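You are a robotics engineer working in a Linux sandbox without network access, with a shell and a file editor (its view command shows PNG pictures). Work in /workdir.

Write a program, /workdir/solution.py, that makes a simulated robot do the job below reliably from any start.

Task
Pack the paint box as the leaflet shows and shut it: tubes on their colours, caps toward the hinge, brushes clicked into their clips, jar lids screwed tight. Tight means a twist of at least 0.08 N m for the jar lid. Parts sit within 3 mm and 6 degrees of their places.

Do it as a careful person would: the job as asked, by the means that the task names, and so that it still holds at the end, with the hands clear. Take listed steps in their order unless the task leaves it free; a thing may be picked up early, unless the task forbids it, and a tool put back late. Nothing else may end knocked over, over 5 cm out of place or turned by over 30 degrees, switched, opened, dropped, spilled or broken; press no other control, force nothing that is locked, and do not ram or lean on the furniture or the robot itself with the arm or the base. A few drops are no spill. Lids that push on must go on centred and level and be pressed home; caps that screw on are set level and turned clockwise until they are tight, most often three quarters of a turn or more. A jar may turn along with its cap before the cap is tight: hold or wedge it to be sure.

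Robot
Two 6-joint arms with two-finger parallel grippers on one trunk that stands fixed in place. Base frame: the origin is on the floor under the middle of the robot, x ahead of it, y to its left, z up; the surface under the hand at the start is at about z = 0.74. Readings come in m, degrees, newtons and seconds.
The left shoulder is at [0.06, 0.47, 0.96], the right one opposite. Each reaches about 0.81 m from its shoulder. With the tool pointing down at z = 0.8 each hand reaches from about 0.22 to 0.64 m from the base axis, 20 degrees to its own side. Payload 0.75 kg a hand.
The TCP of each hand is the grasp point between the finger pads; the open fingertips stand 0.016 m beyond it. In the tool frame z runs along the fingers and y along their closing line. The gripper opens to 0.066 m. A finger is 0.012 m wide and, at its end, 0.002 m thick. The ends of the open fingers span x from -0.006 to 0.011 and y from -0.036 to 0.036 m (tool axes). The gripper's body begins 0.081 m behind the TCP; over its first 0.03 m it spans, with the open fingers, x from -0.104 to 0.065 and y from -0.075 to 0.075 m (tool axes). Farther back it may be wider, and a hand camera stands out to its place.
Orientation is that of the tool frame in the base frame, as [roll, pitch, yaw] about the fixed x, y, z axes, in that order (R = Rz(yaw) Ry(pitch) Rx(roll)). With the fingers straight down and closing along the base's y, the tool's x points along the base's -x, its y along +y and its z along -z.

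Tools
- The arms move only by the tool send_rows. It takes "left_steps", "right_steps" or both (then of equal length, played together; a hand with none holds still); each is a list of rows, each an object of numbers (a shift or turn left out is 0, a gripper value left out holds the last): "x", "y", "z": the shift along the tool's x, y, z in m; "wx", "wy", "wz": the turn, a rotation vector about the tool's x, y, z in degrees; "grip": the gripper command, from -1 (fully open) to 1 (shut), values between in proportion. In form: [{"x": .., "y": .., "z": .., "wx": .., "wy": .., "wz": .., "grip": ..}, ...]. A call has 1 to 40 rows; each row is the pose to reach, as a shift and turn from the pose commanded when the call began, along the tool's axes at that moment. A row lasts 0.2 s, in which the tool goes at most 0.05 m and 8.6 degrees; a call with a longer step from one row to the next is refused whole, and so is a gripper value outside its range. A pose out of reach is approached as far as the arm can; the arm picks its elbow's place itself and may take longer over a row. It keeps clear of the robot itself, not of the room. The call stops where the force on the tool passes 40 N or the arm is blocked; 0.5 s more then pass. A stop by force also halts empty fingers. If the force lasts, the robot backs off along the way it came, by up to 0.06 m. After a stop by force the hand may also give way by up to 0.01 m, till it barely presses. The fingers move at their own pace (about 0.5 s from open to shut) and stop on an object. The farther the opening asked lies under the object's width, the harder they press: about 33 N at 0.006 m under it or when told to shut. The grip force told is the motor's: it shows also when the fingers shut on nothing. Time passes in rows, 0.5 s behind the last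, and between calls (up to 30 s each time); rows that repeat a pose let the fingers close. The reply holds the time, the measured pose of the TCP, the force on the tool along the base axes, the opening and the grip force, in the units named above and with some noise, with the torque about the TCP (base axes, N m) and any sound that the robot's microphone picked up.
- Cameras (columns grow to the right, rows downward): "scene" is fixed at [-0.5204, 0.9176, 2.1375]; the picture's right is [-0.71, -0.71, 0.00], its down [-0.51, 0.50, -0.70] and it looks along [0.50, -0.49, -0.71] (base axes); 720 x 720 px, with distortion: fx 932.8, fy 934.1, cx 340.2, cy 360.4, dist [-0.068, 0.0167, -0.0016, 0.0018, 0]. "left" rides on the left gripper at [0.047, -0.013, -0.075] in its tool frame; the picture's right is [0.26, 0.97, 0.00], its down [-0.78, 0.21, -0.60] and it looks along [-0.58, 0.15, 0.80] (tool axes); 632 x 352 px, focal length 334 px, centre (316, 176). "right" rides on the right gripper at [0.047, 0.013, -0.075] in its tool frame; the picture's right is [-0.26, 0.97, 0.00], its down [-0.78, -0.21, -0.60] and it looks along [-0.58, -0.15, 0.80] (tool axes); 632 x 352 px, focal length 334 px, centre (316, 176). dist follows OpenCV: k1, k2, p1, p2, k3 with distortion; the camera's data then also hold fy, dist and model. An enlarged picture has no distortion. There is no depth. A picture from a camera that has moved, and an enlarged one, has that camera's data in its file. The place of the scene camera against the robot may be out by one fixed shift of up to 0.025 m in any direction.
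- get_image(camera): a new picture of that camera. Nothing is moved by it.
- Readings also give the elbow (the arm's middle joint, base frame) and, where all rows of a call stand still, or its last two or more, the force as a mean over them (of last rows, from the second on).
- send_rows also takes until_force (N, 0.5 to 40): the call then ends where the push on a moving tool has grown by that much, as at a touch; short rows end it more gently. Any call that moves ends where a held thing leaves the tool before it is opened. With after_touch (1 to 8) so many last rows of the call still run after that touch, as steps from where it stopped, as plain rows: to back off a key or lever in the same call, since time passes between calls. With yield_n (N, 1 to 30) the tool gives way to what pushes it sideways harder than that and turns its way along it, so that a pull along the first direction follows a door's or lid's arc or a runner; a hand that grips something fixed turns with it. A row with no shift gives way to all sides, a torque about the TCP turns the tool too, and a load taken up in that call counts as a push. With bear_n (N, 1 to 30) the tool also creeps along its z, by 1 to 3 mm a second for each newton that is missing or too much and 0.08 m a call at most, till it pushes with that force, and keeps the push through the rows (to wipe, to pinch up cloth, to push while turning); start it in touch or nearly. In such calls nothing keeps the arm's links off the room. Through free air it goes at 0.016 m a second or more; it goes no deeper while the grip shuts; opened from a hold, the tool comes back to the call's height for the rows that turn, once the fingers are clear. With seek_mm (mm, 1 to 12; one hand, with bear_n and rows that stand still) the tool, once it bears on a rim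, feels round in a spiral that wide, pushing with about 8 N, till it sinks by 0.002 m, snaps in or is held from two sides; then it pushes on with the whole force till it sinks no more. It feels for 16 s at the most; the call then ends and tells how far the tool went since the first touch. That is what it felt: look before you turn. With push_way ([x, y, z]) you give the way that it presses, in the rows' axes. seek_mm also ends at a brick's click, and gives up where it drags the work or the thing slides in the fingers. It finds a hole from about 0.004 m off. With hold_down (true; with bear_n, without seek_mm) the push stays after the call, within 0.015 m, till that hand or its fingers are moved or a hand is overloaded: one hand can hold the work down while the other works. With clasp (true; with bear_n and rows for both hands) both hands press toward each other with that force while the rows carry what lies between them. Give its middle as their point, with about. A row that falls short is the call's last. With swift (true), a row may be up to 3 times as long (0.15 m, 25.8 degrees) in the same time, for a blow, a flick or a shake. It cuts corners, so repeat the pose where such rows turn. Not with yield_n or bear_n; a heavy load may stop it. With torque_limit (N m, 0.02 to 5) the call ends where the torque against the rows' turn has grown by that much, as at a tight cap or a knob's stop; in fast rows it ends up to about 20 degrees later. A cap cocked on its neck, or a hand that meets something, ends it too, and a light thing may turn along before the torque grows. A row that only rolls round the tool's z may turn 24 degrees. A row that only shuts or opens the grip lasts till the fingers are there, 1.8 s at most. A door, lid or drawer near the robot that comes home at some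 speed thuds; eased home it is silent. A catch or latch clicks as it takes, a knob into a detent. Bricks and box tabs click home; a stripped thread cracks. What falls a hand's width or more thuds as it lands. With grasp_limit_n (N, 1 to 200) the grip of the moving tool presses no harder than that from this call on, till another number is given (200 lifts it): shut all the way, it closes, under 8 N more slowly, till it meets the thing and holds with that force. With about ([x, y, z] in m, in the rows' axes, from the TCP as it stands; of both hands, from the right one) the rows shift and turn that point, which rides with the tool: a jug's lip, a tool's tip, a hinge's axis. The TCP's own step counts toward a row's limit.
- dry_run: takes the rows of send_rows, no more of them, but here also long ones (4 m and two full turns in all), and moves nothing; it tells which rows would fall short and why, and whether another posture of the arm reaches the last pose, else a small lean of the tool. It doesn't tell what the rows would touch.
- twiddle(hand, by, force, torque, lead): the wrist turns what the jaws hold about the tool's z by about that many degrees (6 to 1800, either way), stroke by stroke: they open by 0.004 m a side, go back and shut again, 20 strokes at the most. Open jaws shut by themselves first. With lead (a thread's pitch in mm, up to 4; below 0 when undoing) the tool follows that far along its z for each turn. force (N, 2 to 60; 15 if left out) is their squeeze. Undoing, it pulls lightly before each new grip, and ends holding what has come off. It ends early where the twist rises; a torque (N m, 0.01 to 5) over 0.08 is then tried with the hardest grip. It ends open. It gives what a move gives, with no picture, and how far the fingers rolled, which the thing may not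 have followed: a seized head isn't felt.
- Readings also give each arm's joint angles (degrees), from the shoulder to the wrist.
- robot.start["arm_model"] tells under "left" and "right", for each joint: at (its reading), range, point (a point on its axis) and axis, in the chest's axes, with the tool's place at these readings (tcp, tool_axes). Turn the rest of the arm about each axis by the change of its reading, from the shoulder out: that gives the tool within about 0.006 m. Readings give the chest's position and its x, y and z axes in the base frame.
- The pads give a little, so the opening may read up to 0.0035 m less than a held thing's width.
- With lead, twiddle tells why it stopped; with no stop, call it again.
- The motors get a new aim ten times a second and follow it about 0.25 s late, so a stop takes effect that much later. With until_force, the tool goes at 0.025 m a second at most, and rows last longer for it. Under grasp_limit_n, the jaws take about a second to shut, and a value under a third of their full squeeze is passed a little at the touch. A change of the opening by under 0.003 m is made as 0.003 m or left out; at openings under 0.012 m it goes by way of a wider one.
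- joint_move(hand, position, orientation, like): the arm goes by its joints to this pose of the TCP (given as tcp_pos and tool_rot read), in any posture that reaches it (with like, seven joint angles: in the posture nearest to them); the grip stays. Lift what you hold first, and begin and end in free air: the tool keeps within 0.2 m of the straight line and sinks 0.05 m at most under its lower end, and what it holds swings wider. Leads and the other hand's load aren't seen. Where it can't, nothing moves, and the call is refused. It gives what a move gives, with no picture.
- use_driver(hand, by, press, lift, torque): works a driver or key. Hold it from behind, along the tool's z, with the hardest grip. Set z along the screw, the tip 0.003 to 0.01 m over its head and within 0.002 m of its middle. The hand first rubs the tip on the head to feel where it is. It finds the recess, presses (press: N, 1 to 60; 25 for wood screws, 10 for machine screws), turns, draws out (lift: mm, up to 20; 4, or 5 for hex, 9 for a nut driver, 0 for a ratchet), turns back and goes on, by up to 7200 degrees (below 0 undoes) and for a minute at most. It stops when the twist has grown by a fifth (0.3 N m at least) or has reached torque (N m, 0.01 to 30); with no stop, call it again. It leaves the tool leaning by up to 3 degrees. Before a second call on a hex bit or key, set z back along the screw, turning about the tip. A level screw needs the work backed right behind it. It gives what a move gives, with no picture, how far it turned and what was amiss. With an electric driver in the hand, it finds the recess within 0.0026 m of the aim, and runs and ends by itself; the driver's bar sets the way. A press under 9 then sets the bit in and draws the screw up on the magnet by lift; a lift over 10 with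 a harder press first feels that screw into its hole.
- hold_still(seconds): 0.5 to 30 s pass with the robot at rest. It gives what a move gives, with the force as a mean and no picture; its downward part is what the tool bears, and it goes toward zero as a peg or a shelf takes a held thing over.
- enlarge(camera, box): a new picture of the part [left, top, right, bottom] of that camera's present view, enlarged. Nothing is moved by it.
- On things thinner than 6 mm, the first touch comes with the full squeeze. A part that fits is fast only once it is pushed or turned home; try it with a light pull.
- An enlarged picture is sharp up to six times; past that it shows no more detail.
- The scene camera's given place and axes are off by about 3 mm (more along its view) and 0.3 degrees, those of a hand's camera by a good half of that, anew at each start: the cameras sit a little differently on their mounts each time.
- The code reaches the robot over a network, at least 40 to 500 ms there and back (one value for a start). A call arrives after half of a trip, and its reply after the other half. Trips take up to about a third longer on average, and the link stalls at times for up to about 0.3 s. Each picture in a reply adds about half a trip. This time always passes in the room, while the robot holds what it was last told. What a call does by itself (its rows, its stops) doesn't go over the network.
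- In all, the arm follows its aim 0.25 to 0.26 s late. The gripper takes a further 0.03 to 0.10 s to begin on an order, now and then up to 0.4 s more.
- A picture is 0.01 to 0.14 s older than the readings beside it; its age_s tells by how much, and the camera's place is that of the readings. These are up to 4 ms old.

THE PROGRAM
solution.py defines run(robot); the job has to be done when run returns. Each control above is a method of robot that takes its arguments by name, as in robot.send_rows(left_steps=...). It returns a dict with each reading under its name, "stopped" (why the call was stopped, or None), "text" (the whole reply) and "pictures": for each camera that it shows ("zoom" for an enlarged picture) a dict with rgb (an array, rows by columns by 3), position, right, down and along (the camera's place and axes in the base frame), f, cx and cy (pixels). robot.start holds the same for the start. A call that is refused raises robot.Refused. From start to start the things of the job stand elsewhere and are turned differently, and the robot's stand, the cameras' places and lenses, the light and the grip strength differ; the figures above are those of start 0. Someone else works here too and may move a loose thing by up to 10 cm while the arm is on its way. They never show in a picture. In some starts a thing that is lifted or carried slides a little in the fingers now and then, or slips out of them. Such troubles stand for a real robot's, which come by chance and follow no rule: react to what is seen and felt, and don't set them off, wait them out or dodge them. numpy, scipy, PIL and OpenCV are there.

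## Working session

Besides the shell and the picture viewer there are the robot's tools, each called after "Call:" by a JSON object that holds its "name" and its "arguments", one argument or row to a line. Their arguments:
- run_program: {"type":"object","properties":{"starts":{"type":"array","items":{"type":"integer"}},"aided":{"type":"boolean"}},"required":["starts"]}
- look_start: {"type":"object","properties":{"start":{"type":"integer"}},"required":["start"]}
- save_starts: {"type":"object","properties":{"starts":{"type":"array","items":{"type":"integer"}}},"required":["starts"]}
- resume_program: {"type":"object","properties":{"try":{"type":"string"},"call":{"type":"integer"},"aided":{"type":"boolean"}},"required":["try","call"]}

Start 0 reads:
time: 0.0
left_tcp_pos: [0.3344, 0.1155, 0.9866]
left_tool_rot: [179.4, -0.4, 179.9]
left_contact_force: [1.3, -0.1, -0.4]
left_wrist_torque: [0.0, 0.02, 0.01]
left_grip_width: 0.066
left_finger_force: 0.1
left_joint angles: [52.2, 18.9, 0.0, 78.4, 0.0, 83.5, 52.2]
left_elbow: [0.154, 0.349, 1.2251]
right_tcp_pos: [0.3679, -0.1991, 0.9787]
right_tool_rot: [-179.5, -0.4, -179.9]
right_contact_force: [-0.4, -0.2, -1.3]
right_wrist_torque: [0.0, 0.0, 0.02]
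right_grip_width: 0.066
right_finger_force: 0.0
right_joint angles: [41.4, 11.7, 0.0, 90.5, -0.1, 78.5, 41.3]
right_elbow: [0.1487, -0.3911, 1.2419]
chest position: [-0.0002, 0.0001, 0.96]
chest axes: [[1.0, -0.0002, 0.0], [0.0002, 1.0, 0.0], [0.0, 0.0, 1.0]]
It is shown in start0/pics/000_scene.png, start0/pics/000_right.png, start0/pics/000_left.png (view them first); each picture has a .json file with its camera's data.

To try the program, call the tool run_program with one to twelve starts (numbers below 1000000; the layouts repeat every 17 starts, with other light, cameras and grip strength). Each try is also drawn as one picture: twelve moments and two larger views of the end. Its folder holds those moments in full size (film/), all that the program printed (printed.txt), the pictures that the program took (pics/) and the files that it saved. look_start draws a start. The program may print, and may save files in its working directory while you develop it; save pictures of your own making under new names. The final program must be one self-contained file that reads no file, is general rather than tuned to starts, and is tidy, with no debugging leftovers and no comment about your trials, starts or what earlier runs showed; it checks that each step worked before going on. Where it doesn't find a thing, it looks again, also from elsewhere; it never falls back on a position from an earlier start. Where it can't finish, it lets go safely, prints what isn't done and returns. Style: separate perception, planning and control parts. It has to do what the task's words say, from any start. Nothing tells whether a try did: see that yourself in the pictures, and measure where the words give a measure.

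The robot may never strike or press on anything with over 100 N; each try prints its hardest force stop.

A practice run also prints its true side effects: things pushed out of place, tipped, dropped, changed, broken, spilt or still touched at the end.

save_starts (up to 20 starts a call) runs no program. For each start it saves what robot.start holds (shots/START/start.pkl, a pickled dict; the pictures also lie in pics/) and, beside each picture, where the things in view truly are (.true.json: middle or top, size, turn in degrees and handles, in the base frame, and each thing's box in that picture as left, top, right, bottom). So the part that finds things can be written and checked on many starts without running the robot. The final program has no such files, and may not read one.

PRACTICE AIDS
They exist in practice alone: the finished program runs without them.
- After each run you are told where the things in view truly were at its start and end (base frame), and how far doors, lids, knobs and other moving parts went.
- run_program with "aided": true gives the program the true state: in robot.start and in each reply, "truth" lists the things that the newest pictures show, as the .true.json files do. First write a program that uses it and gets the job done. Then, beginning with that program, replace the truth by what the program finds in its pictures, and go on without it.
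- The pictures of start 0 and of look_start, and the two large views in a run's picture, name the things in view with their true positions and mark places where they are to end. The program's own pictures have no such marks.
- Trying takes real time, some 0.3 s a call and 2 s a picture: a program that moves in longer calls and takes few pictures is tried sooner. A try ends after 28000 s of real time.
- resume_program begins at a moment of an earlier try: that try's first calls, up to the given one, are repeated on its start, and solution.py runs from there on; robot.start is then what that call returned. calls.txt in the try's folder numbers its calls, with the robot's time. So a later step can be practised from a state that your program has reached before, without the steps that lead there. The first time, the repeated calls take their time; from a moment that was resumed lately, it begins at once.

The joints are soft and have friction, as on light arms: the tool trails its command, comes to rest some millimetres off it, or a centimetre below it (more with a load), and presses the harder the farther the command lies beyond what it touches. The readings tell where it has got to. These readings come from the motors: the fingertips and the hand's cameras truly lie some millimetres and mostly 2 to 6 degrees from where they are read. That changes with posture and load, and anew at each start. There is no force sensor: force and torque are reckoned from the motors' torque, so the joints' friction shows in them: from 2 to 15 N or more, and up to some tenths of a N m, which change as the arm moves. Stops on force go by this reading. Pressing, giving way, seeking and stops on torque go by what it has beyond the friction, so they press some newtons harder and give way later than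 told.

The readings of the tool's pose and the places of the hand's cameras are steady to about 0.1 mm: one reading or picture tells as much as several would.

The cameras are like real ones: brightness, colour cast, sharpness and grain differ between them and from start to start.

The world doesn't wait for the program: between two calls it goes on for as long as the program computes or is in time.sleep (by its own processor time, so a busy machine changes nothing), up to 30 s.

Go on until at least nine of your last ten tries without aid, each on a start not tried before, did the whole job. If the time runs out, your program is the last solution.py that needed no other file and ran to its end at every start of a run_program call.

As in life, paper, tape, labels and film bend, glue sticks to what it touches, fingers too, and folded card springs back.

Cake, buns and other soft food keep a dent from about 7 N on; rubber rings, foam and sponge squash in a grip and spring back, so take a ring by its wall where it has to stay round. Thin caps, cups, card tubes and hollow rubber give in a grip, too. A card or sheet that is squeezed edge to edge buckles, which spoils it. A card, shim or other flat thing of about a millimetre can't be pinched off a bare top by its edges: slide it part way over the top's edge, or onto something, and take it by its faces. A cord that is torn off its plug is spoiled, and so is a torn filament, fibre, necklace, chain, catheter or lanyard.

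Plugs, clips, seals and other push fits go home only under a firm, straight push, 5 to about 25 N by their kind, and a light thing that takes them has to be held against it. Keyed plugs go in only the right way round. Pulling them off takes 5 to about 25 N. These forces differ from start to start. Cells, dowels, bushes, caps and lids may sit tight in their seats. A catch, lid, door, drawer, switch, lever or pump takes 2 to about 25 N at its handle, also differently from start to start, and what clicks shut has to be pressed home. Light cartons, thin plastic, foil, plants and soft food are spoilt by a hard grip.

```bash
cd /workdir && ls -laR . | head -50 && cat start0/pics/*.json; nproc; python3 -c "import sys; print(sys.version)"; pip list 2>/dev/null
```

```text
.:
total 16
drwxr-xr-x  4 agent agent 4096 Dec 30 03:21 .
drwxr-xr-x 22 root  root  4096 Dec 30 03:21 ..
drwxr-xr-x  2 agent agent 4096 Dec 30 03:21 pics
drwxr-xr-x  3 agent agent 4096 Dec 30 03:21 start0

./pics:
total 8
drwxr-xr-x 2 agent agent 4096 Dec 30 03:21 .
drwxr-xr-x 4 agent agent 4096 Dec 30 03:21 ..

./start0:
total 12
drwxr-xr-x 3 agent agent 4096 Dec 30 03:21 .
drwxr-xr-x 4 agent agent 4096 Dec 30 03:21 ..
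drwxr-xr-x 2 agent agent 4096 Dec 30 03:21 pics

./start0/pics:
total 1300
drwxr-xr-x 2 agent agent   4096 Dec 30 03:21 .
drwxr-xr-x 3 agent agent   4096 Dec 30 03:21 ..
-rw-r--r-- 1 agent agent    197 Jan  1  1970 000_left.json
-rw-r--r-- 1 agent agent 294446 Jan  1  1970 000_left.png
-rw-r--r-- 1 agent agent    200 Jan  1  1970 000_right.json
-rw-r--r-- 1 agent agent 336548 Jan  1  1970 000_right.png
-rw-r--r-- 1 agent agent    275 Jan  1  1970 000_scene.json
-rw-r--r-- 1 agent agent 675270 Jan  1  1970 000_scene.png
{"position": [0.2878, 0.1026, 1.0622], "right": [-0.2524, 0.9676, 0.0142], "down": [0.7809, 0.195, 0.5934], "along": [0.5714, 0.1609, -0.8047], "f": 333.7, "cx": 316.0, "cy": 176.0, "age_s": 0.036}{"position": [0.3218, -0.1858, 1.0555], "right": [0.2578, 0.9662, -0.0078], "down": [0.7792, -0.2031, 0.593], "along": [0.5713, -0.1589, -0.8052], "f": 333.7, "cx": 316.0, "cy": 176.0, "age_s": 0.035}{"position": [-0.5204, 0.9176, 2.1375], "right": [-0.7052, -0.7091, 0.0], "down": [-0.505, 0.5022, -0.702], "along": [0.4977, -0.495, -0.7122], "f": 932.8, "cx": 340.2, "cy": 360.4, "fy": 934.1, "dist": [-0.068, 0.0167, -0.0016, 0.0018, 0], "model": "radial", "age_s": 0.039}2
3.13.15 (main, Aug  5 2026, 12:25:43) [GCC 15.3.0]
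```

View /workdir/start0/pics/000_scene.png

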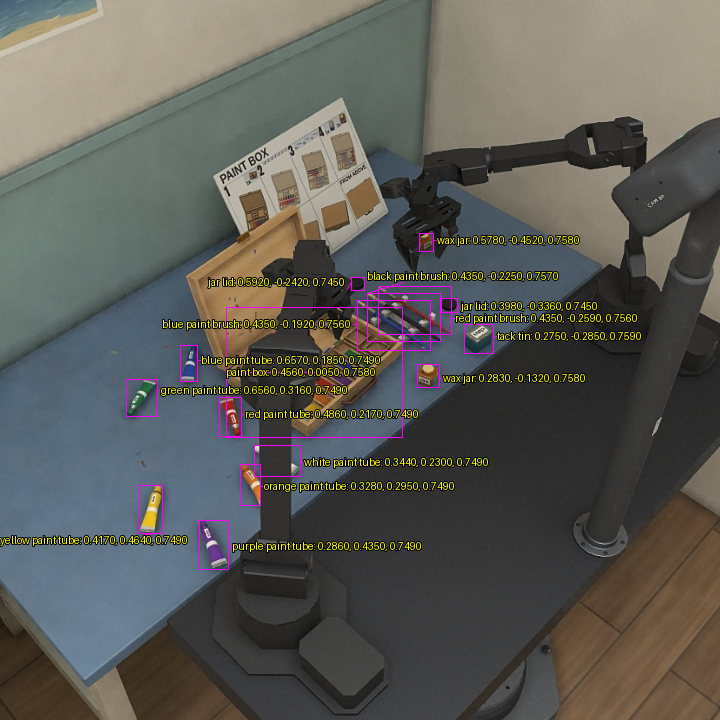

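View /workdir/start0/pics/000_right.png

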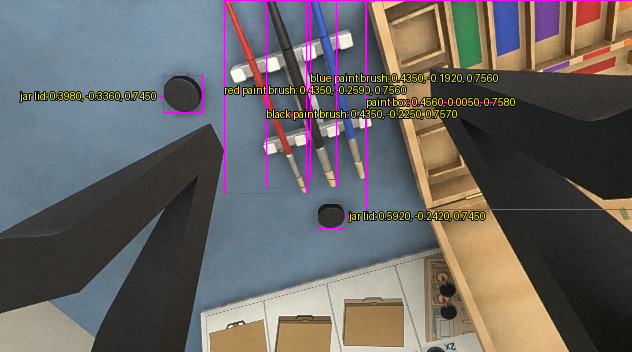

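View /workdir/start0/pics/000_left.png

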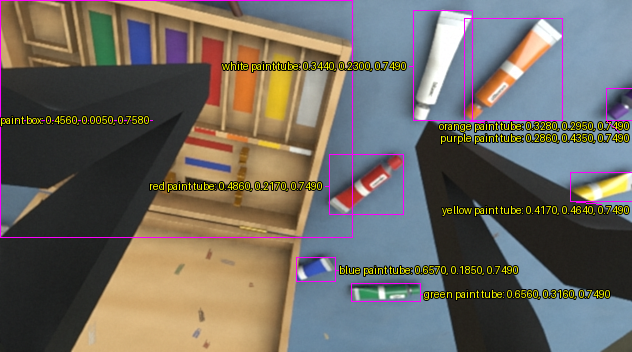

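Call:
{"name": "save_starts", "arguments": {
  "starts": [0,1,2,3,4,5,6,7,8,9,10,11,12,13,14,15,16]
}}

```text
shots/0: start.pkl, pics/000_scene.true.json, pics/000_right.true.json, pics/000_left.true.json
shots/1: start.pkl, pics/000_scene.true.json, pics/000_right.true.json, pics/000_left.true.json
shots/2: start.pkl, pics/000_scene.true.json, pics/000_right.true.json, pics/000_left.true.json
shots/3: start.pkl, pics/000_scene.true.json, pics/000_right.true.json, pics/000_left.true.json
shots/4: start.pkl, pics/000_scene.true.json, pics/000_right.true.json, pics/000_left.true.json
shots/5: start.pkl, pics/000_scene.true.json, pics/000_right.true.json, pics/000_left.true.json
shots/6: start.pkl, pics/000_scene.true.json, pics/000_right.true.json, pics/000_left.true.json
shots/7: start.pkl, pics/000_scene.true.json, pics/000_right.true.json, pics/000_left.true.json
shots/8: start.pkl, pics/000_scene.true.json, pics/000_right.true.json, pics/000_left.true.json
shots/9: start.pkl, pics/000_scene.true.json, pics/000_right.true.json, pics/000_left.true.json
shots/10: start.pkl, pics/000_scene.true.json, pics/000_right.true.json, pics/000_left.true.json
shots/11: start.pkl, pics/000_scene.true.json, pics/000_right.true.json, pics/000_left.true.json
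shots/12: start.pkl, pics/000_scene.true.json, pics/000_right.true.json, pics/000_left.true.json
shots/13: start.pkl, pics/000_scene.true.json, pics/000_right.true.json, pics/000_left.true.json
shots/14: start.pkl, pics/000_scene.true.json, pics/000_right.true.json, pics/000_left.true.json
shots/15: start.pkl, pics/000_scene.true.json, pics/000_right.true.json, pics/000_left.true.json
shots/16: start.pkl, pics/000_scene.true.json, pics/000_right.true.json, pics/000_left.true.json
```

Call:
{"name": "look_start", "arguments": {
  "start": 1
}}

```text
time: 0.0
left_tcp_pos: [0.3511, 0.0475, 1.0134]
left_tool_rot: [179.2, -0.4, 180.0]
left_contact_force: [-0.9, 1.0, -1.0]
left_wrist_torque: [-0.02, 0.04, -0.01]
left_grip_width: 0.0659
left_finger_force: 0.0
left_joint angles: [55.4, 34.4, 0.0, 48.1, -0.1, 98.4, 55.4]
left_elbow: [0.184, 0.2898, 1.174]
right_tcp_pos: [0.3109, -0.1698, 1.0529]
right_tool_rot: [-179.5, -0.4, -179.9]
right_contact_force: [0.5, -0.3, 0.0]
right_wrist_torque: [0.02, 0.03, 0.0]
right_grip_width: 0.0659
right_finger_force: 0.1
right_joint angles: [50.1, 6.6, 0.0, 83.1, 0.0, 90.9, 50.0]
right_elbow: [0.1201, -0.3981, 1.2511]
chest position: [0.0001, 0.0002, 0.96]
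chest axes: [[1.0, -0.0002, 0.0], [0.0002, 1.0, 0.0], [0.0, 0.0, 1.0]]
pictures: runs/002_start1/pics/000_scene.png, runs/002_start1/pics/000_right.png, runs/002_start1/pics/000_left.png
```

View /workdir/runs/002_start1/pics/000_scene.png

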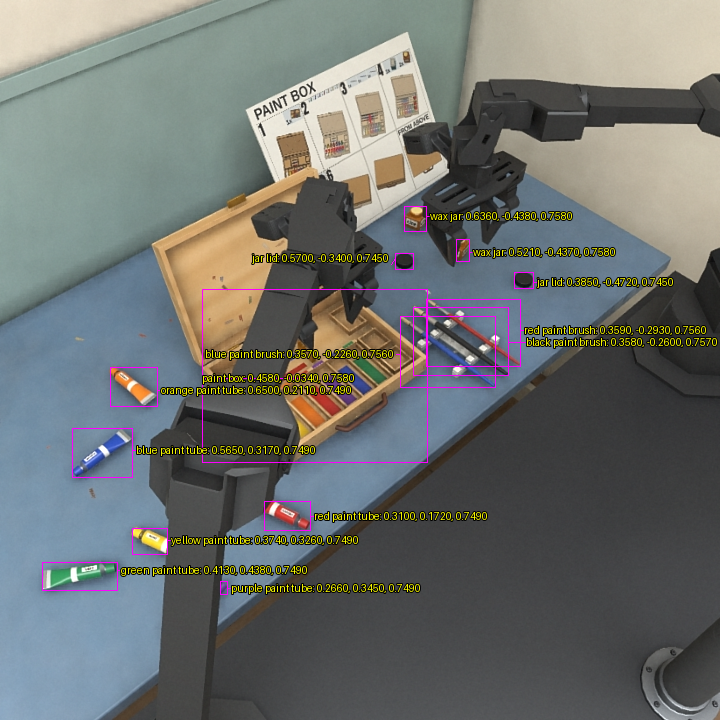

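```bash
cd /workdir && mkdir -p tmp && python3 -c "
import pickle,json,numpy as np,cv2
ims=[]
for s in range(17):
    d=pickle.load(open(f'shots/{s}/start.pkl','rb'))
    p=d['pictures']['scene']
    print(s,p['position'],p['along'],p['f'],p['rgb'].shape,d['left_tcp_pos'],d['right_tcp_pos'],d['chest position'], d['pictures']['left']['f'])
    im=cv2.resize(p['rgb'],(480,480),interpolation=cv2.INTER_AREA)
    cv2.putText(im,str(s),(5,30),0,1,(255,0,0),2)
    ims.append(im)
ims.append(np.zeros_like(ims[0]))
for k in range(2):
    m=np.vstack([np.hstack(ims[k*9+r*3:k*9+r*3+3]) for r in range(3)])
    cv2.imwrite(f'tmp/m{k}.png',m[...,::-1])
for s in range(17):
    th={}
    for c in ('scene','left','right'):
        for t in json.load(open(f'shots/{s}/pics/000_{c}.true.json'))['things']:
            th[(t['name'],tuple(t['centre']))]=t
    print('==',s)
    print('; '.join(f\"{t['name'].replace('paint ','')} {t['centre'][0]:.3f},{t['centre'][1]:.3f},{t['yaw']:.0f}\"+(str(t['size'])+str(t['foot_top_z']) if 'tube' not in t['name'] and 'brush' not in t['name'] and 'lid' not in t['name'] and 'wax' not in t['name']  else '') for t in th.values()))
"
```

```text
0 [-0.5204  0.9176  2.1375] [ 0.4977 -0.495  -0.7122] 932.8 (720, 720, 3) [0.3344, 0.1155, 0.9866] [0.3679, -0.1991, 0.9787] [-0.0002, 0.0001, 0.96] 333.7
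1 [-0.1158  0.4415  1.6894] [ 0.4853 -0.4275 -0.7627] 726.7 (720, 720, 3) [0.3511, 0.0475, 1.0134] [0.3109, -0.1698, 1.0529] [0.0001, 0.0002, 0.96] 333.7
2 [ 0.0805 -0.6515  1.5684] [ 0.4262  0.537  -0.7281] 663.6 (720, 720, 3) [0.3387, 0.104, 1.0081] [0.3972, -0.2715, 1.0668] [0.0002, -0.0, 0.9599] 333.7
3 [-0.0018 -0.6613  1.5516] [ 0.5053  0.5109 -0.6955] 577.6 (720, 720, 3) [0.2731, 0.0995, 1.0803] [0.3567, -0.2189, 1.048] [-0.0, -0.0, 0.9601] 333.7
4 [-0.0544  0.0908  2.2309] [ 0.3618 -0.1081 -0.926 ] 786.8 (720, 720, 3) [0.3527, 0.0334, 1.0129] [0.4348, -0.406, 0.9824] [-0.0002, 0.0, 0.9601] 333.7
5 [-0.4522  1.1404  2.0011] [ 0.4796 -0.615  -0.626 ] 932.8 (720, 720, 3) [0.3426, 0.0901, 1.018] [0.3119, -0.1676, 1.0504] [0.0002, -0.0, 0.9598] 333.7
6 [ 0.1027 -0.5859  1.6817] [ 0.4164  0.403  -0.815 ] 609.6 (720, 720, 3) [0.2828, 0.0637, 1.0868] [0.4186, -0.235, 0.9959] [-0.0002, -0.0001, 0.9598] 333.7
7 [ 0.1799 -0.6565  1.7197] [ 0.3329  0.4028 -0.8526] 534.6 (720, 720, 3) [0.3456, 0.0788, 1.0288] [0.39, -0.282, 1.0176] [0.0001, -0.0002, 0.9599] 333.7
8 [0.3563 0.5801 1.7606] [ 0.1206 -0.4843 -0.8665] 526.4 (720, 720, 3) [0.3519, 0.0345, 0.9825] [0.467, -0.3303, 1.0046] [0.0001, -0.0, 0.9599] 333.7
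9 [0.2039 0.8692 1.3821] [ 0.2717 -0.7382 -0.6174] 656.6 (720, 720, 3) [0.3301, 0.1289, 0.9933] [0.3748, -0.1851, 0.992] [0.0001, -0.0001, 0.9601] 333.7
10 [-0.2027 -0.6034  1.5406] [ 0.6043  0.4787 -0.6369] 540.4 (720, 720, 3) [0.3633, 0.2058, 0.9776] [0.3204, -0.1504, 1.0533] [0.0, 0.0002, 0.9599] 333.7
11 [-0.2616  1.0156  2.2597] [ 0.3399 -0.4923 -0.8013] 932.8 (720, 720, 3) [0.3935, 0.2533, 1.0358] [0.2756, -0.0897, 1.0659] [0.0002, 0.0001, 0.9601] 333.7
12 [-0.2073  0.8241  1.8324] [ 0.3778 -0.5522 -0.7432] 895.5 (720, 720, 3) [0.3996, 0.2587, 1.029] [0.3366, -0.1099, 1.0125] [-0.0001, 0.0, 0.9601] 333.7
13 [-0.1585 -0.5651  1.6222] [ 0.5595  0.3933 -0.7296] 534.6 (720, 720, 3) [0.3884, 0.1551, 0.9834] [0.3922, -0.2511, 0.9925] [0.0002, 0.0002, 0.9602] 333.7
14 [-0.3978  0.9901  2.1578] [ 0.4785 -0.5147 -0.7114] 932.8 (720, 720, 3) [0.3203, 0.1526, 1.0641] [0.3337, -0.1167, 0.9928] [0.0, 0.0, 0.96] 333.7
15 [-0.2392 -0.6571  1.9065] [ 0.4802  0.4717 -0.7395] 814.8 (720, 720, 3) [0.3487, 0.2313, 1.0441] [0.3434, -0.0841, 1.028] [-0.0001, 0.0, 0.96] 333.7
16 [ 0.1878 -0.6768  1.6493] [ 0.2636  0.499  -0.8255] 602.2 (720, 720, 3) [0.3508, 0.0443, 0.955] [0.3533, -0.2318, 1.0059] [0.0, 0.0, 0.9599] 333.7
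== 0
box 0.456,0.005,-85[0.296, 0.243, 0.036][0.74, 0.776]; white tube 0.344,0.230,-82; yellow tube 0.417,0.464,-140; orange tube 0.328,0.295,-104; red tube 0.486,0.217,64; purple tube 0.286,0.435,-111; blue tube 0.657,0.185,-137; green tube 0.656,0.316,27; wax jar 0.578,-0.452,82; wax jar 0.283,-0.132,108; tack tin 0.275,-0.285,-4[0.034, 0.05, 0.038][0.74, 0.778]; red brush 0.435,-0.259,0; blue brush 0.435,-0.192,0; black brush 0.435,-0.225,0; jar lid 0.592,-0.242,-50; jar lid 0.398,-0.336,125
== 1
box 0.458,-0.034,-91[0.296, 0.243, 0.036][0.74, 0.776]; white tube 0.454,0.200,114; yellow tube 0.374,0.326,-65; orange tube 0.650,0.211,-82; red tube 0.310,0.172,110; purple tube 0.266,0.345,-173; blue tube 0.565,0.317,6; green tube 0.413,0.438,150; wax jar 0.521,-0.437,-165; wax jar 0.636,-0.438,-164; tack tin 0.628,-0.279,94[0.034, 0.05, 0.038][0.74, 0.778]; red brush 0.359,-0.293,2; blue brush 0.357,-0.226,2; black brush 0.358,-0.260,2; jar lid 0.570,-0.340,-37; jar lid 0.385,-0.472,-45
== 2
box 0.492,0.014,-91[0.296, 0.243, 0.036][0.74, 0.776]; white tube 0.585,0.222,-119; yellow tube 0.324,0.115,4; orange tube 0.686,0.346,108; red tube 0.382,0.478,142; purple tube 0.483,0.471,180; blue tube 0.537,0.325,-44; green tube 0.373,0.323,-7; wax jar 0.442,-0.361,-59; wax jar 0.434,-0.492,-81; tack tin 0.574,-0.333,-95[0.034, 0.05, 0.038][0.74, 0.778]; red brush 0.546,-0.252,-1; blue brush 0.548,-0.185,-1; black brush 0.547,-0.219,-1; jar lid 0.432,-0.430,159; jar lid 0.510,-0.510,77
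== 3
box 0.561,-0.004,-173[0.296, 0.243, 0.036][0.74, 0.776]; white tube 0.458,0.234,89; yellow tube 0.554,0.324,-40; orange tube 0.596,0.493,-97; red tube 0.314,-0.095,165; purple tube 0.410,0.369,103; blue tube 0.308,0.095,-151; green tube 0.331,0.276,-134; wax jar 0.485,-0.438,-57; wax jar 0.549,-0.436,127; tack tin 0.293,-0.447,-173[0.034, 0.05, 0.038][0.74, 0.778]; red brush 0.422,-0.303,8; blue brush 0.413,-0.236,8; black brush 0.418,-0.269,8; jar lid 0.585,-0.326,90; jar lid 0.266,-0.325,-40
== 4
box 0.488,-0.078,-82[0.296, 0.243, 0.036][0.74, 0.776]; white tube 0.229,-0.098,-180; yellow tube 0.599,0.217,34; orange tube 0.359,0.414,138; red tube 0.511,0.308,72; purple tube 0.310,0.299,10; blue tube 0.437,0.246,-96; green tube 0.311,0.205,107; wax jar 0.275,-0.214,-125; wax jar 0.332,-0.528,18; tack tin 0.532,-0.324,-134[0.034, 0.05, 0.038][0.74, 0.778]; red brush 0.364,-0.364,-11; blue brush 0.376,-0.298,-11; black brush 0.370,-0.331,-11; jar lid 0.393,-0.443,143; jar lid 0.327,-0.457,82
== 5
box 0.577,0.017,1[0.296, 0.243, 0.036][0.74, 0.776]; white tube 0.412,0.216,100; yellow tube 0.282,0.181,171; orange tube 0.572,0.386,87; red tube 0.369,0.290,-59; purple tube 0.481,0.502,37; blue tube 0.573,0.249,-110; green tube 0.373,0.390,-52; wax jar 0.353,-0.377,18; wax jar 0.514,-0.483,159; tack tin 0.539,-0.358,46[0.034, 0.05, 0.038][0.74, 0.778]; red brush 0.369,-0.254,-6; blue brush 0.376,-0.187,-6; black brush 0.373,-0.221,-6; jar lid 0.440,-0.521,172; jar lid 0.519,-0.285,-13
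== 6Traceback (most recent call last):
  File "<string>", line 21, in <module>
    print('; '.join(f"{t['name'].replace('paint ','')} {t['centre'][0]:.3f},{t['centre'][1]:.3f},{t['yaw']:.0f}"+(str(t['size'])+str(t['foot_top_z']) if 'tube' not in t['name'] and 'brush' not in t['name'] and 'lid' not in t['name'] and 'wax' not in t['name']  else '') for t in th.values()))
          ~~~~~~~~~^^^^^^^^^^^^^^^^^^^^^^^^^^^^^^^^^^^^^^^^^^^^^^^^^^^^^^^^^^^^^^^^^^^^^^^^^^^^^^^^^^^^^^^^^^^^^^^^^^^^^^^^^^^^^^^^^^^^^^^^^^^^^^^^^^^^^^^^^^^^^^^^^^^^^^^^^^^^^^^^^^^^^^^^^^^^^^^^^^^^^^^^^^^^^^^^^^^^^^^^^^^^^^^^^^^^^^^^^^^^^^^^^^^^^^^^^^^^^^^^^^^^^^^^^^^^^^^^^^^^^^^^^^^^^^^^
  File "<string>", line 21, in <genexpr>
    print('; '.join(f"{t['name'].replace('paint ','')} {t['centre'][0]:.3f},{t['centre'][1]:.3f},{t['yaw']:.0f}"+(str(t['size'])+str(t['foot_top_z']) if 'tube' not in t['name'] and 'brush' not in t['name'] and 'lid' not in t['name'] and 'wax' not in t['name']  else '') for t in th.values()))
                                                                                                  ~^^^^^^^
KeyError: 'yaw'
```

View /workdir/tmp/m0.png

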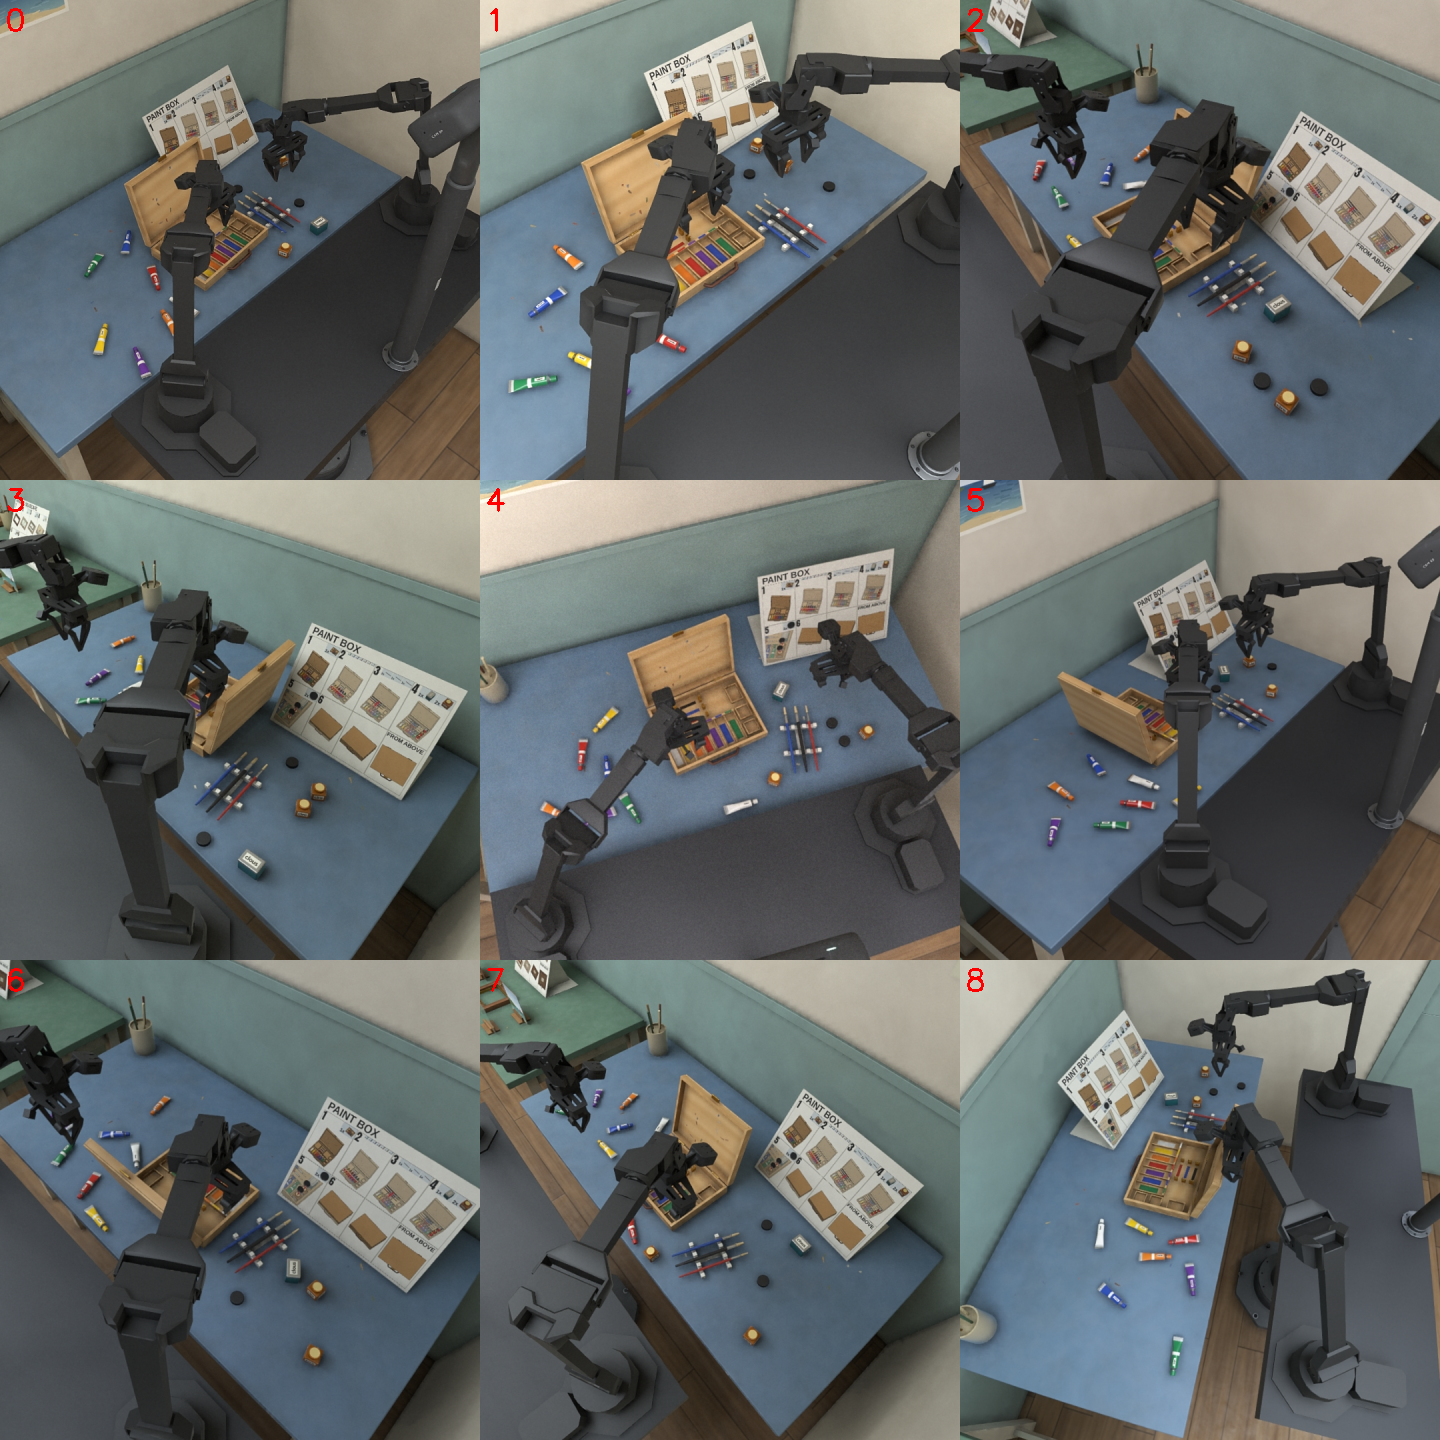

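View /workdir/tmp/m1.png

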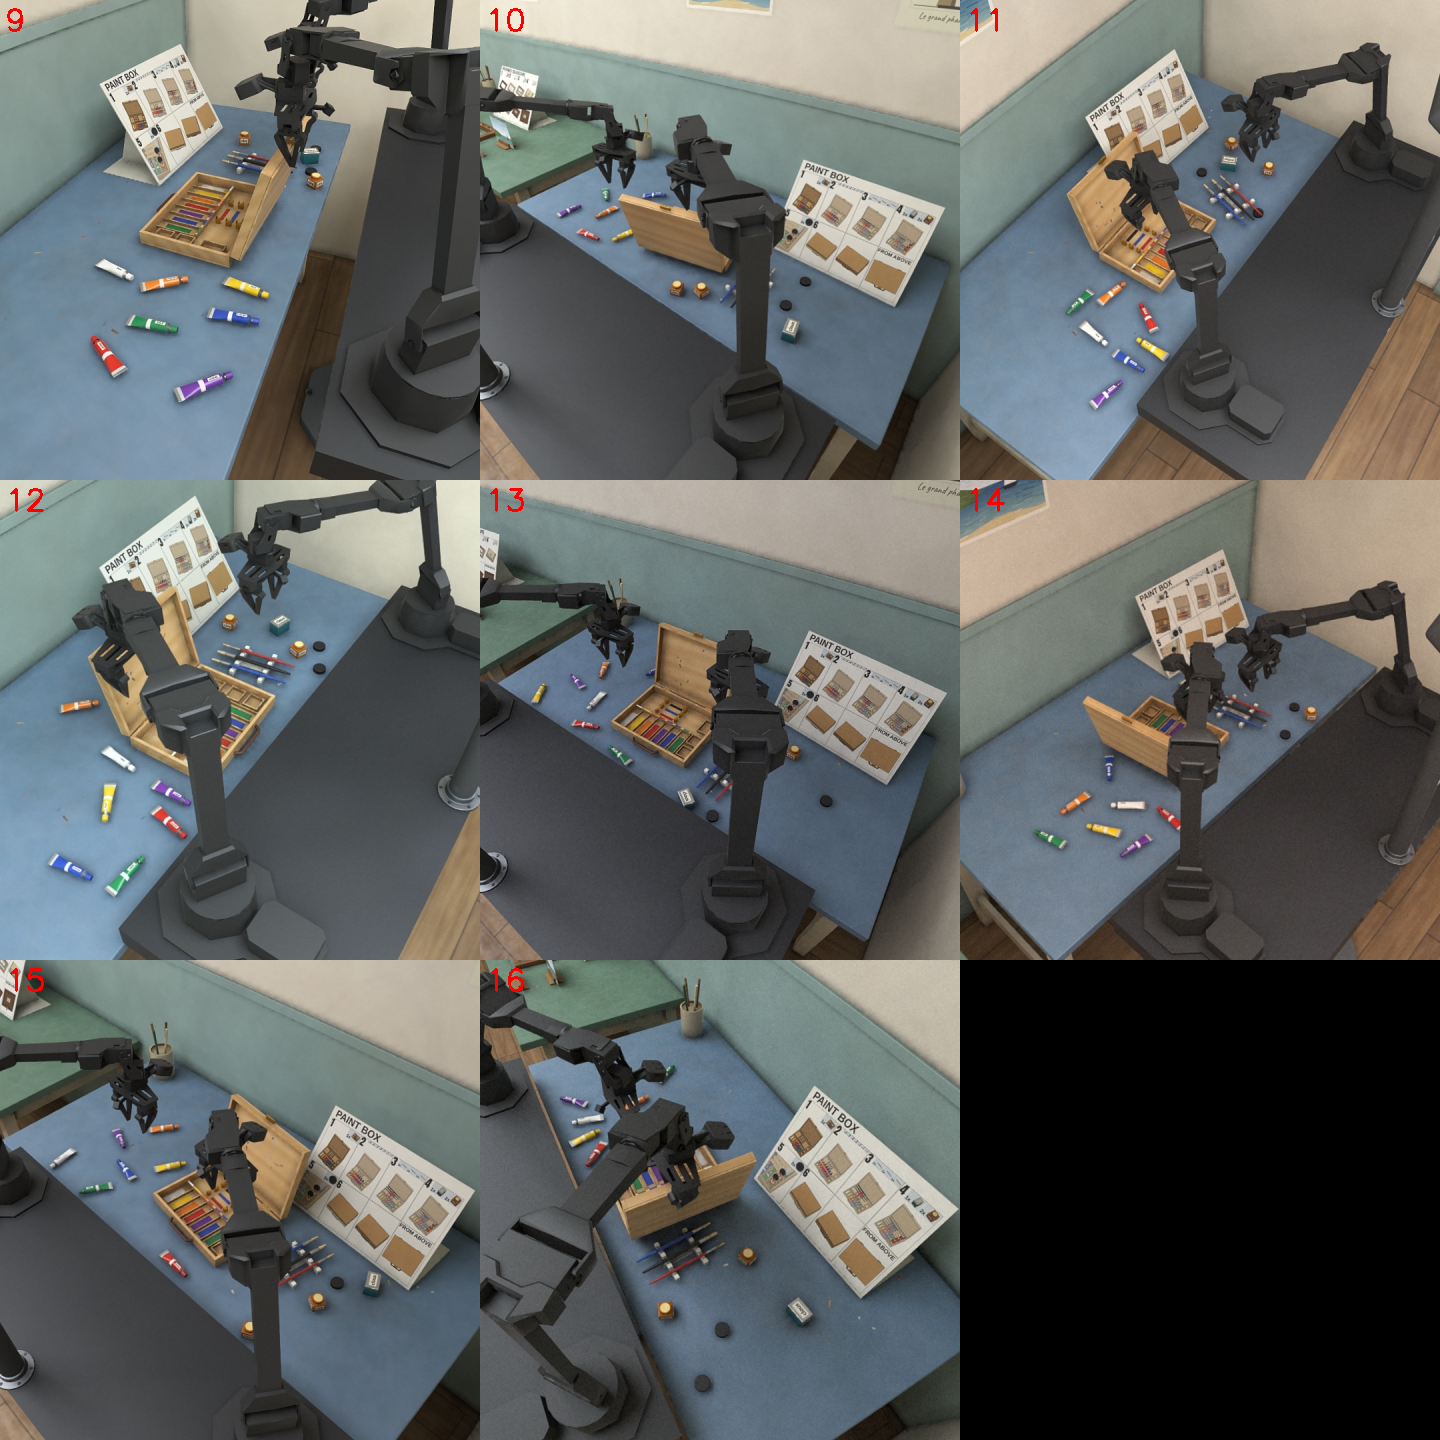

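```bash
cd /workdir && python3 -c "
import pickle,json,numpy as np,cv2
for s in range(17):
    th={}
    for c in ('scene','left','right'):
        for t in json.load(open(f'shots/{s}/pics/000_{c}.true.json'))['things']:
            th[(t['name'],tuple(t.get('centre',())))]=t
    if s<6: continue
    print('==',s)
    print('; '.join((f\"{t['name'].replace('paint ','')} {t['centre'][0]:.3f},{t['centre'][1]:.3f},{t['yaw']:.0f}\" if 'yaw' in t else str(t)) for t in th.values()))
"
cat > solution.py <<'EOF'
import numpy as np, cv2, pickle
def run(robot):
    print([m for m in dir(robot) if not m.startswith('_')])
    print(robot.start.keys())
    print(robot.start.get('truth'))
    p = robot.start['pictures']['scene']
    r = robot.enlarge(camera='scene', box=[460, 200, 710, 470])
    print(r['text'])
    r = robot.enlarge(camera='scene', box=[470, 200, 610, 340])
    r = robot.enlarge(camera='scene', box=[570, 250, 710, 390])
    r = robot.enlarge(camera='scene', box=[450, 290, 590, 430])
    r = robot.enlarge(camera='scene', box=[530, 340, 670, 480])
    r = robot.enlarge(camera='scene', box=[230, 280, 430, 480])
    print({k:(v if k!='rgb' else v.shape) for k,v in r['pictures']['zoom'].items()})
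    r = robot.enlarge(camera='left', box=[100, 50, 300, 200])
    print({k:(v if k!='rgb' else v.shape) for k,v in r['pictures']['zoom'].items()})
    print(r['text'])
    r = robot.send_rows(left_steps=[{'z':-0.02}])
    print(r['text'], r.keys(), r['pictures'].keys())
    print(r.get('truth'))
    r = robot.dry_run(left_steps=[{'z':-0.02},{'x':-0.6}])
    print(r)
    r = robot.hold_still(seconds=0.5)
    print(r['text'], r.keys(), r['pictures'].keys())
    r = robot.get_image(camera='left')
    print(r['text'], r.keys(), r['pictures'].keys())
EOF
```

```text
== 6
box 0.526,-0.043,91; white tube 0.485,0.179,145; yellow tube 0.268,0.076,176; orange tube 0.679,0.295,105; red tube 0.317,0.188,111; purple tube 0.406,0.473,7; blue tube 0.492,0.297,-136; green tube 0.335,0.346,-71; wax jar 0.386,-0.562,105; wax jar 0.513,-0.474,-96; tack tin 0.511,-0.403,-52; red brush 0.515,-0.321,-10; blue brush 0.526,-0.255,-10; black brush 0.521,-0.288,-10; jar lid 0.370,-0.348,-89; {'name': 'paint box lid', 'centre': [0.357, -0.047, 0.879], 'handles': [[0.331, -0.047, 0.994]], 'moves': 'turns', 'axis': [0.02, -1.0, 0.0], 'pivot': [0.404, -0.046, 0.776], 'now': 105.0, 'shut_open': [0.0, 105.0]}
== 7
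box 0.514,-0.067,-90; white tube 0.635,0.151,118; yellow tube 0.429,0.190,4; orange tube 0.619,0.343,110; red tube 0.324,-0.134,159; purple tube 0.535,0.441,137; blue tube 0.519,0.245,-113; green tube 0.403,0.441,34; wax jar 0.323,-0.239,3; wax jar 0.390,-0.592,98; tack tin 0.672,-0.498,177; red brush 0.441,-0.382,-19; blue brush 0.463,-0.318,-19; black brush 0.452,-0.350,-19; jar lid 0.518,-0.503,131; jar lid 0.651,-0.383,-150
== 8
box 0.580,-0.046,88; white tube 0.722,0.221,-164; yellow tube 0.610,0.170,74; orange tube 0.534,0.252,105; red tube 0.461,0.178,-67; purple tube 0.411,0.293,21; blue tube 0.618,0.398,66; green tube 0.401,0.509,5; wax jar 0.557,-0.399,11; wax jar 0.563,-0.577,100; tack tin 0.657,-0.386,111; red brush 0.522,-0.332,-1; blue brush 0.524,-0.265,-1; black brush 0.523,-0.299,-1; jar lid 0.506,-0.481,149; jar lid 0.403,-0.544,32
== 9
box 0.544,0.070,87; white tube 0.653,0.320,78; yellow tube 0.374,0.274,82; orange tube 0.536,0.319,125; red tube 0.550,0.517,-119; purple tube 0.367,0.511,135; blue tube 0.372,0.356,96; green tube 0.506,0.427,96; wax jar 0.324,-0.180,148; wax jar 0.590,-0.365,107; tack tin 0.368,-0.316,117; red brush 0.492,-0.252,-8; blue brush 0.502,-0.186,-8; black brush 0.497,-0.219,-8; jar lid 0.348,-0.248,91; jar lid 0.363,-0.397,45
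== 10
box 0.522,0.027,104; white tube 0.495,0.259,100; yellow tube 0.373,0.236,79; orange tube 0.421,0.396,87; red tube 0.292,0.337,-173; purple tube 0.337,0.518,-100; blue tube 0.618,0.337,-140; green tube 0.500,0.498,146; wax jar 0.294,-0.081,111; wax jar 0.332,-0.142,-13; tack tin 0.364,-0.413,-77; red brush 0.441,-0.270,5; blue brush 0.435,-0.204,5; black brush 0.438,-0.237,5; jar lid 0.444,-0.357,160; jar lid 0.563,-0.358,113
== 11
box 0.449,0.127,-89; white tube 0.420,0.483,83; yellow tube 0.263,0.429,-90; orange tube 0.461,0.353,169; red tube 0.330,0.359,-119; purple tube 0.282,0.598,167; blue tube 0.291,0.494,91; green tube 0.519,0.429,-4; wax jar 0.332,-0.314,-159; wax jar 0.494,-0.344,71; tack tin 0.451,-0.258,113; red brush 0.349,-0.166,-19; blue brush 0.370,-0.102,-19; black brush 0.360,-0.134,-19; jar lid 0.511,-0.185,126; jar lid 0.269,-0.141,-56
== 12
box 0.365,0.074,-88; white tube 0.475,0.276,85; yellow tube 0.418,0.380,34; orange tube 0.670,0.205,138; red tube 0.273,0.345,79; purple tube 0.316,0.284,91; blue tube 0.370,0.542,99; green tube 0.270,0.489,177; wax jar 0.538,-0.270,-81; wax jar 0.320,-0.278,-111; tack tin 0.412,-0.335,166; red brush 0.397,-0.199,9; blue brush 0.386,-0.133,9; black brush 0.392,-0.166,9; jar lid 0.285,-0.334,3; jar lid 0.241,-0.255,28
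== 13
box 0.413,0.006,-89; white tube 0.367,0.290,102; yellow tube 0.272,0.490,-59; orange tube 0.504,0.395,123; red tube 0.265,0.230,-160; purple tube 0.398,0.429,-14; blue tube 0.619,0.219,68; green tube 0.240,0.051,-6; wax jar 0.550,-0.387,-94; wax jar 0.556,-0.242,142; tack tin 0.230,-0.218,148; red brush 0.380,-0.290,-4; blue brush 0.384,-0.223,-4; black brush 0.382,-0.257,-4; jar lid 0.237,-0.300,-121; jar lid 0.455,-0.535,85
== 14
box 0.523,0.049,9; white tube 0.433,0.314,-47; yellow tube 0.421,0.417,-62; orange tube 0.548,0.413,-2; red tube 0.318,0.266,-91; purple tube 0.322,0.394,-7; blue tube 0.576,0.258,48; green tube 0.507,0.536,-74; wax jar 0.265,-0.326,134; wax jar 0.655,-0.219,136; tack tin 0.634,-0.145,87; red brush 0.456,-0.217,11; blue brush 0.443,-0.151,11; black brush 0.450,-0.184,11; jar lid 0.327,-0.327,62; jar lid 0.276,-0.207,174
== 15
box 0.440,0.064,-98; white tube 0.274,0.561,100; yellow tube 0.485,0.294,-119; orange tube 0.590,0.442,-125; red tube 0.251,0.013,175; purple tube 0.459,0.507,158; blue tube 0.381,0.379,-10; green tube 0.269,0.380,62; wax jar 0.416,-0.326,147; wax jar 0.244,-0.260,27; tack tin 0.552,-0.393,-65; red brush 0.462,-0.242,-13; blue brush 0.477,-0.177,-13; black brush 0.469,-0.209,-13; jar lid 0.503,-0.324,-30; jar lid 0.372,-0.192,-61
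== 16
box 0.407,-0.025,178; white tube 0.292,0.309,78; yellow tube 0.262,0.241,-84; orange tube 0.453,0.308,-80; red tube 0.269,0.164,131; purple tube 0.277,0.414,43; blue tube 0.413,0.190,9; green tube 0.601,0.396,-58; wax jar 0.255,-0.360,-21; wax jar 0.487,-0.330,17; tack tin 0.518,-0.505,7; red brush 0.352,-0.277,4; blue brush 0.347,-0.210,4; black brush 0.349,-0.244,4; jar lid 0.257,-0.533,153; jar lid 0.348,-0.454,29
```

Call:
{"name": "run_program", "arguments": {
  "starts": [13],
  "aided": true
}}

```text
start 13: the program ran to its end; ended at 3 s after 11 calls; force stops 0; side effects: none; picture: runs/003_start13/film.png
truly, at the start (base frame, m): paint box middle [0.413, 0.006, 0.758], turned -89.0 degrees; white paint tube middle [0.367, 0.29, 0.749], turned 102.0 degrees; yellow paint tube middle [0.272, 0.49, 0.749], turned -59.0 degrees; orange paint tube middle [0.504, 0.395, 0.749], turned 123.0 degrees; red paint tube middle [0.265, 0.23, 0.749], turned -160.0 degrees; purple paint tube middle [0.398, 0.429, 0.749], turned -14.0 degrees; blue paint tube middle [0.619, 0.219, 0.749], turned 68.0 degrees; green paint tube middle [0.24, 0.051, 0.749], turned -6.0 degrees; wax jar middle [0.55, -0.387, 0.758], turned -94.0 degrees; wax jar middle [0.556, -0.242, 0.758], turned 142.0 degrees; tack tin middle [0.23, -0.218, 0.759], turned 148.0 degrees; red paint brush middle [0.38, -0.29, 0.756], turned -4.0 degrees; blue paint brush middle [0.384, -0.223, 0.756], turned -4.0 degrees; black paint brush middle [0.382, -0.257, 0.757], turned -4.0 degrees; jar lid middle [0.237, -0.3, 0.745], turned -121.0 degrees; jar lid middle [0.455, -0.535, 0.745], turned 85.0 degrees
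truly, at the end (base frame, m): paint box middle [0.413, 0.006, 0.758], turned -89.0 degrees; white paint tube middle [0.367, 0.29, 0.749], turned 102.0 degrees; yellow paint tube middle [0.272, 0.49, 0.749], turned -59.0 degrees; orange paint tube middle [0.504, 0.395, 0.749], turned 123.0 degrees; red paint tube middle [0.265, 0.23, 0.749], turned -160.0 degrees; purple paint tube middle [0.398, 0.429, 0.749], turned -14.0 degrees; blue paint tube middle [0.619, 0.219, 0.749], turned 68.0 degrees; green paint tube middle [0.24, 0.051, 0.749], turned -6.0 degrees; wax jar middle [0.55, -0.387, 0.758], turned -94.0 degrees; wax jar middle [0.556, -0.242, 0.758], turned 142.0 degrees; tack tin middle [0.23, -0.218, 0.759], turned 148.0 degrees; red paint brush middle [0.38, -0.29, 0.756], turned -4.0 degrees; blue paint brush middle [0.384, -0.223, 0.756], turned -4.0 degrees; black paint brush middle [0.382, -0.257, 0.757], turned -4.0 degrees; jar lid middle [0.237, -0.3, 0.745], turned -121.0 degrees; jar lid middle [0.455, -0.535, 0.745], turned 85.0 degrees
74, 0.759]}, {'name': 'wax jar', 'centre': [0.55, -0.387, 0.758], 'size': [0.034, 0.034, 0.036], 'yaw': -94.0, 'tilt': 0, 'foot_top_z': [0.74, 0.776]}, {'name': 'wax jar', 'centre': [0.556, -0.242, 0.758], 'size': [0.034, 0.034, 0.036], 'yaw': 142.0, 'tilt': 0, 'foot_top_z': [0.74, 0.776]}, {'name': 'tack tin', 'centre': [0.23, -0.218, 0.759], 'size': [0.034, 0.05, 0.038], 'yaw': 148.0, 'tilt': 0, 'foot_top_z': [0.74, 0.778]}, {'name': 'red paint brush', 'centre': [0.38, -0.29, 0.756], 'size': [0.21, 0.007, 0.007], 'yaw': -4.0, 'tilt': 0, 'foot_top_z': [0.752, 0.759]}, {'name': 'blue paint brush', 'centre': [0.384, -0.223, 0.756], 'size': [0.21, 0.009, 0.009], 'yaw': -4.0, 'tilt': 0, 'foot_top_z': [0.752, 0.761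]}, {'name': 'black paint brush', 'centre': [0.382, -0.257, 0.757], 'size': [0.21, 0.011, 0.011], 'yaw': -4.0, 'tilt': 0, 'foot_top_z': [0.752, 0.763]}, {'name': 'jar lid', 'centre': [0.237, -0.3, 0.745], 'size': [0.034, 0.034, 0.01], 'yaw': -121.0, 'tilt': 0, 'foot_top_z': [0.74, 0.75]}, {'name': 'jar lid', 'centre': [0.455, -0.535, 0.745], 'size': [0.034, 0.034, 0.01], 'yaw': 85.0, 'tilt': 0, 'foot_top_z': [0.74, 0.75]}], 'pictures': {}}
time: 3.1
left_tcp_pos: [0.3879, 0.1557, 0.9981]
left_tool_rot: [178.9, -1.0, 179.9]
left_contact_force: [-4.2, 5.6, -4.9]
left_mean force: [-4.44, 5.18, -5.26]
left_wrist_torque: [-0.2, -0.15, -0.02]
left_grip_width: 0.066
left_finger_force: 0.1
left_joint angles: [43.8, 20.3, 0.0, 74.1, -0.1, 87.1, 43.7]
left_elbow: [0.1752, 0.359, 1.221]
right_tcp_pos: [0.3923, -0.2511, 0.9926]
right_tool_rot: [-179.7, -0.4, -179.9]
right_contact_force: [-2.1, -0.8, -0.1]
right_mean force: [-0.92, -0.52, -0.72]
right_wrist_torque: [0.03, -0.11, 0.03]
right_grip_width: 0.066
right_finger_force: 0.0
right_joint angles: [33.4, 8.8, 0.0, 91.8, 0.0, 80.0, 33.3]
right_elbow: [0.1471, -0.4121, 1.247]
chest position: [0.0002, 0.0002, 0.9602]
chest axes: [[1.0, 0.0, 0.0], [0.0, 1.0, 0.0], [0.0, 0.0, 1.0]] dict_keys(['stopped', 'text', 'time', 'left_tcp_pos', 'left_tool_rot', 'left_contact_force', 'left_mean force', 'left_wrist_torque', 'left_grip_width', 'left_finger_force', 'left_joint angles', 'left_elbow', 'right_tcp_pos', 'right_tool_rot', 'right_contact_force', 'right_mean force', 'right_wrist_torque', 'right_grip_width', 'right_finger_force', 'right_joint angles', 'right_elbow', 'chest position', 'chest axes', 'truth', 'pictures']) dict_keys([])
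taken dict_keys(['stopped', 'text', 'taken', 'truth', 'pictures']) dict_keys(['left'])
```

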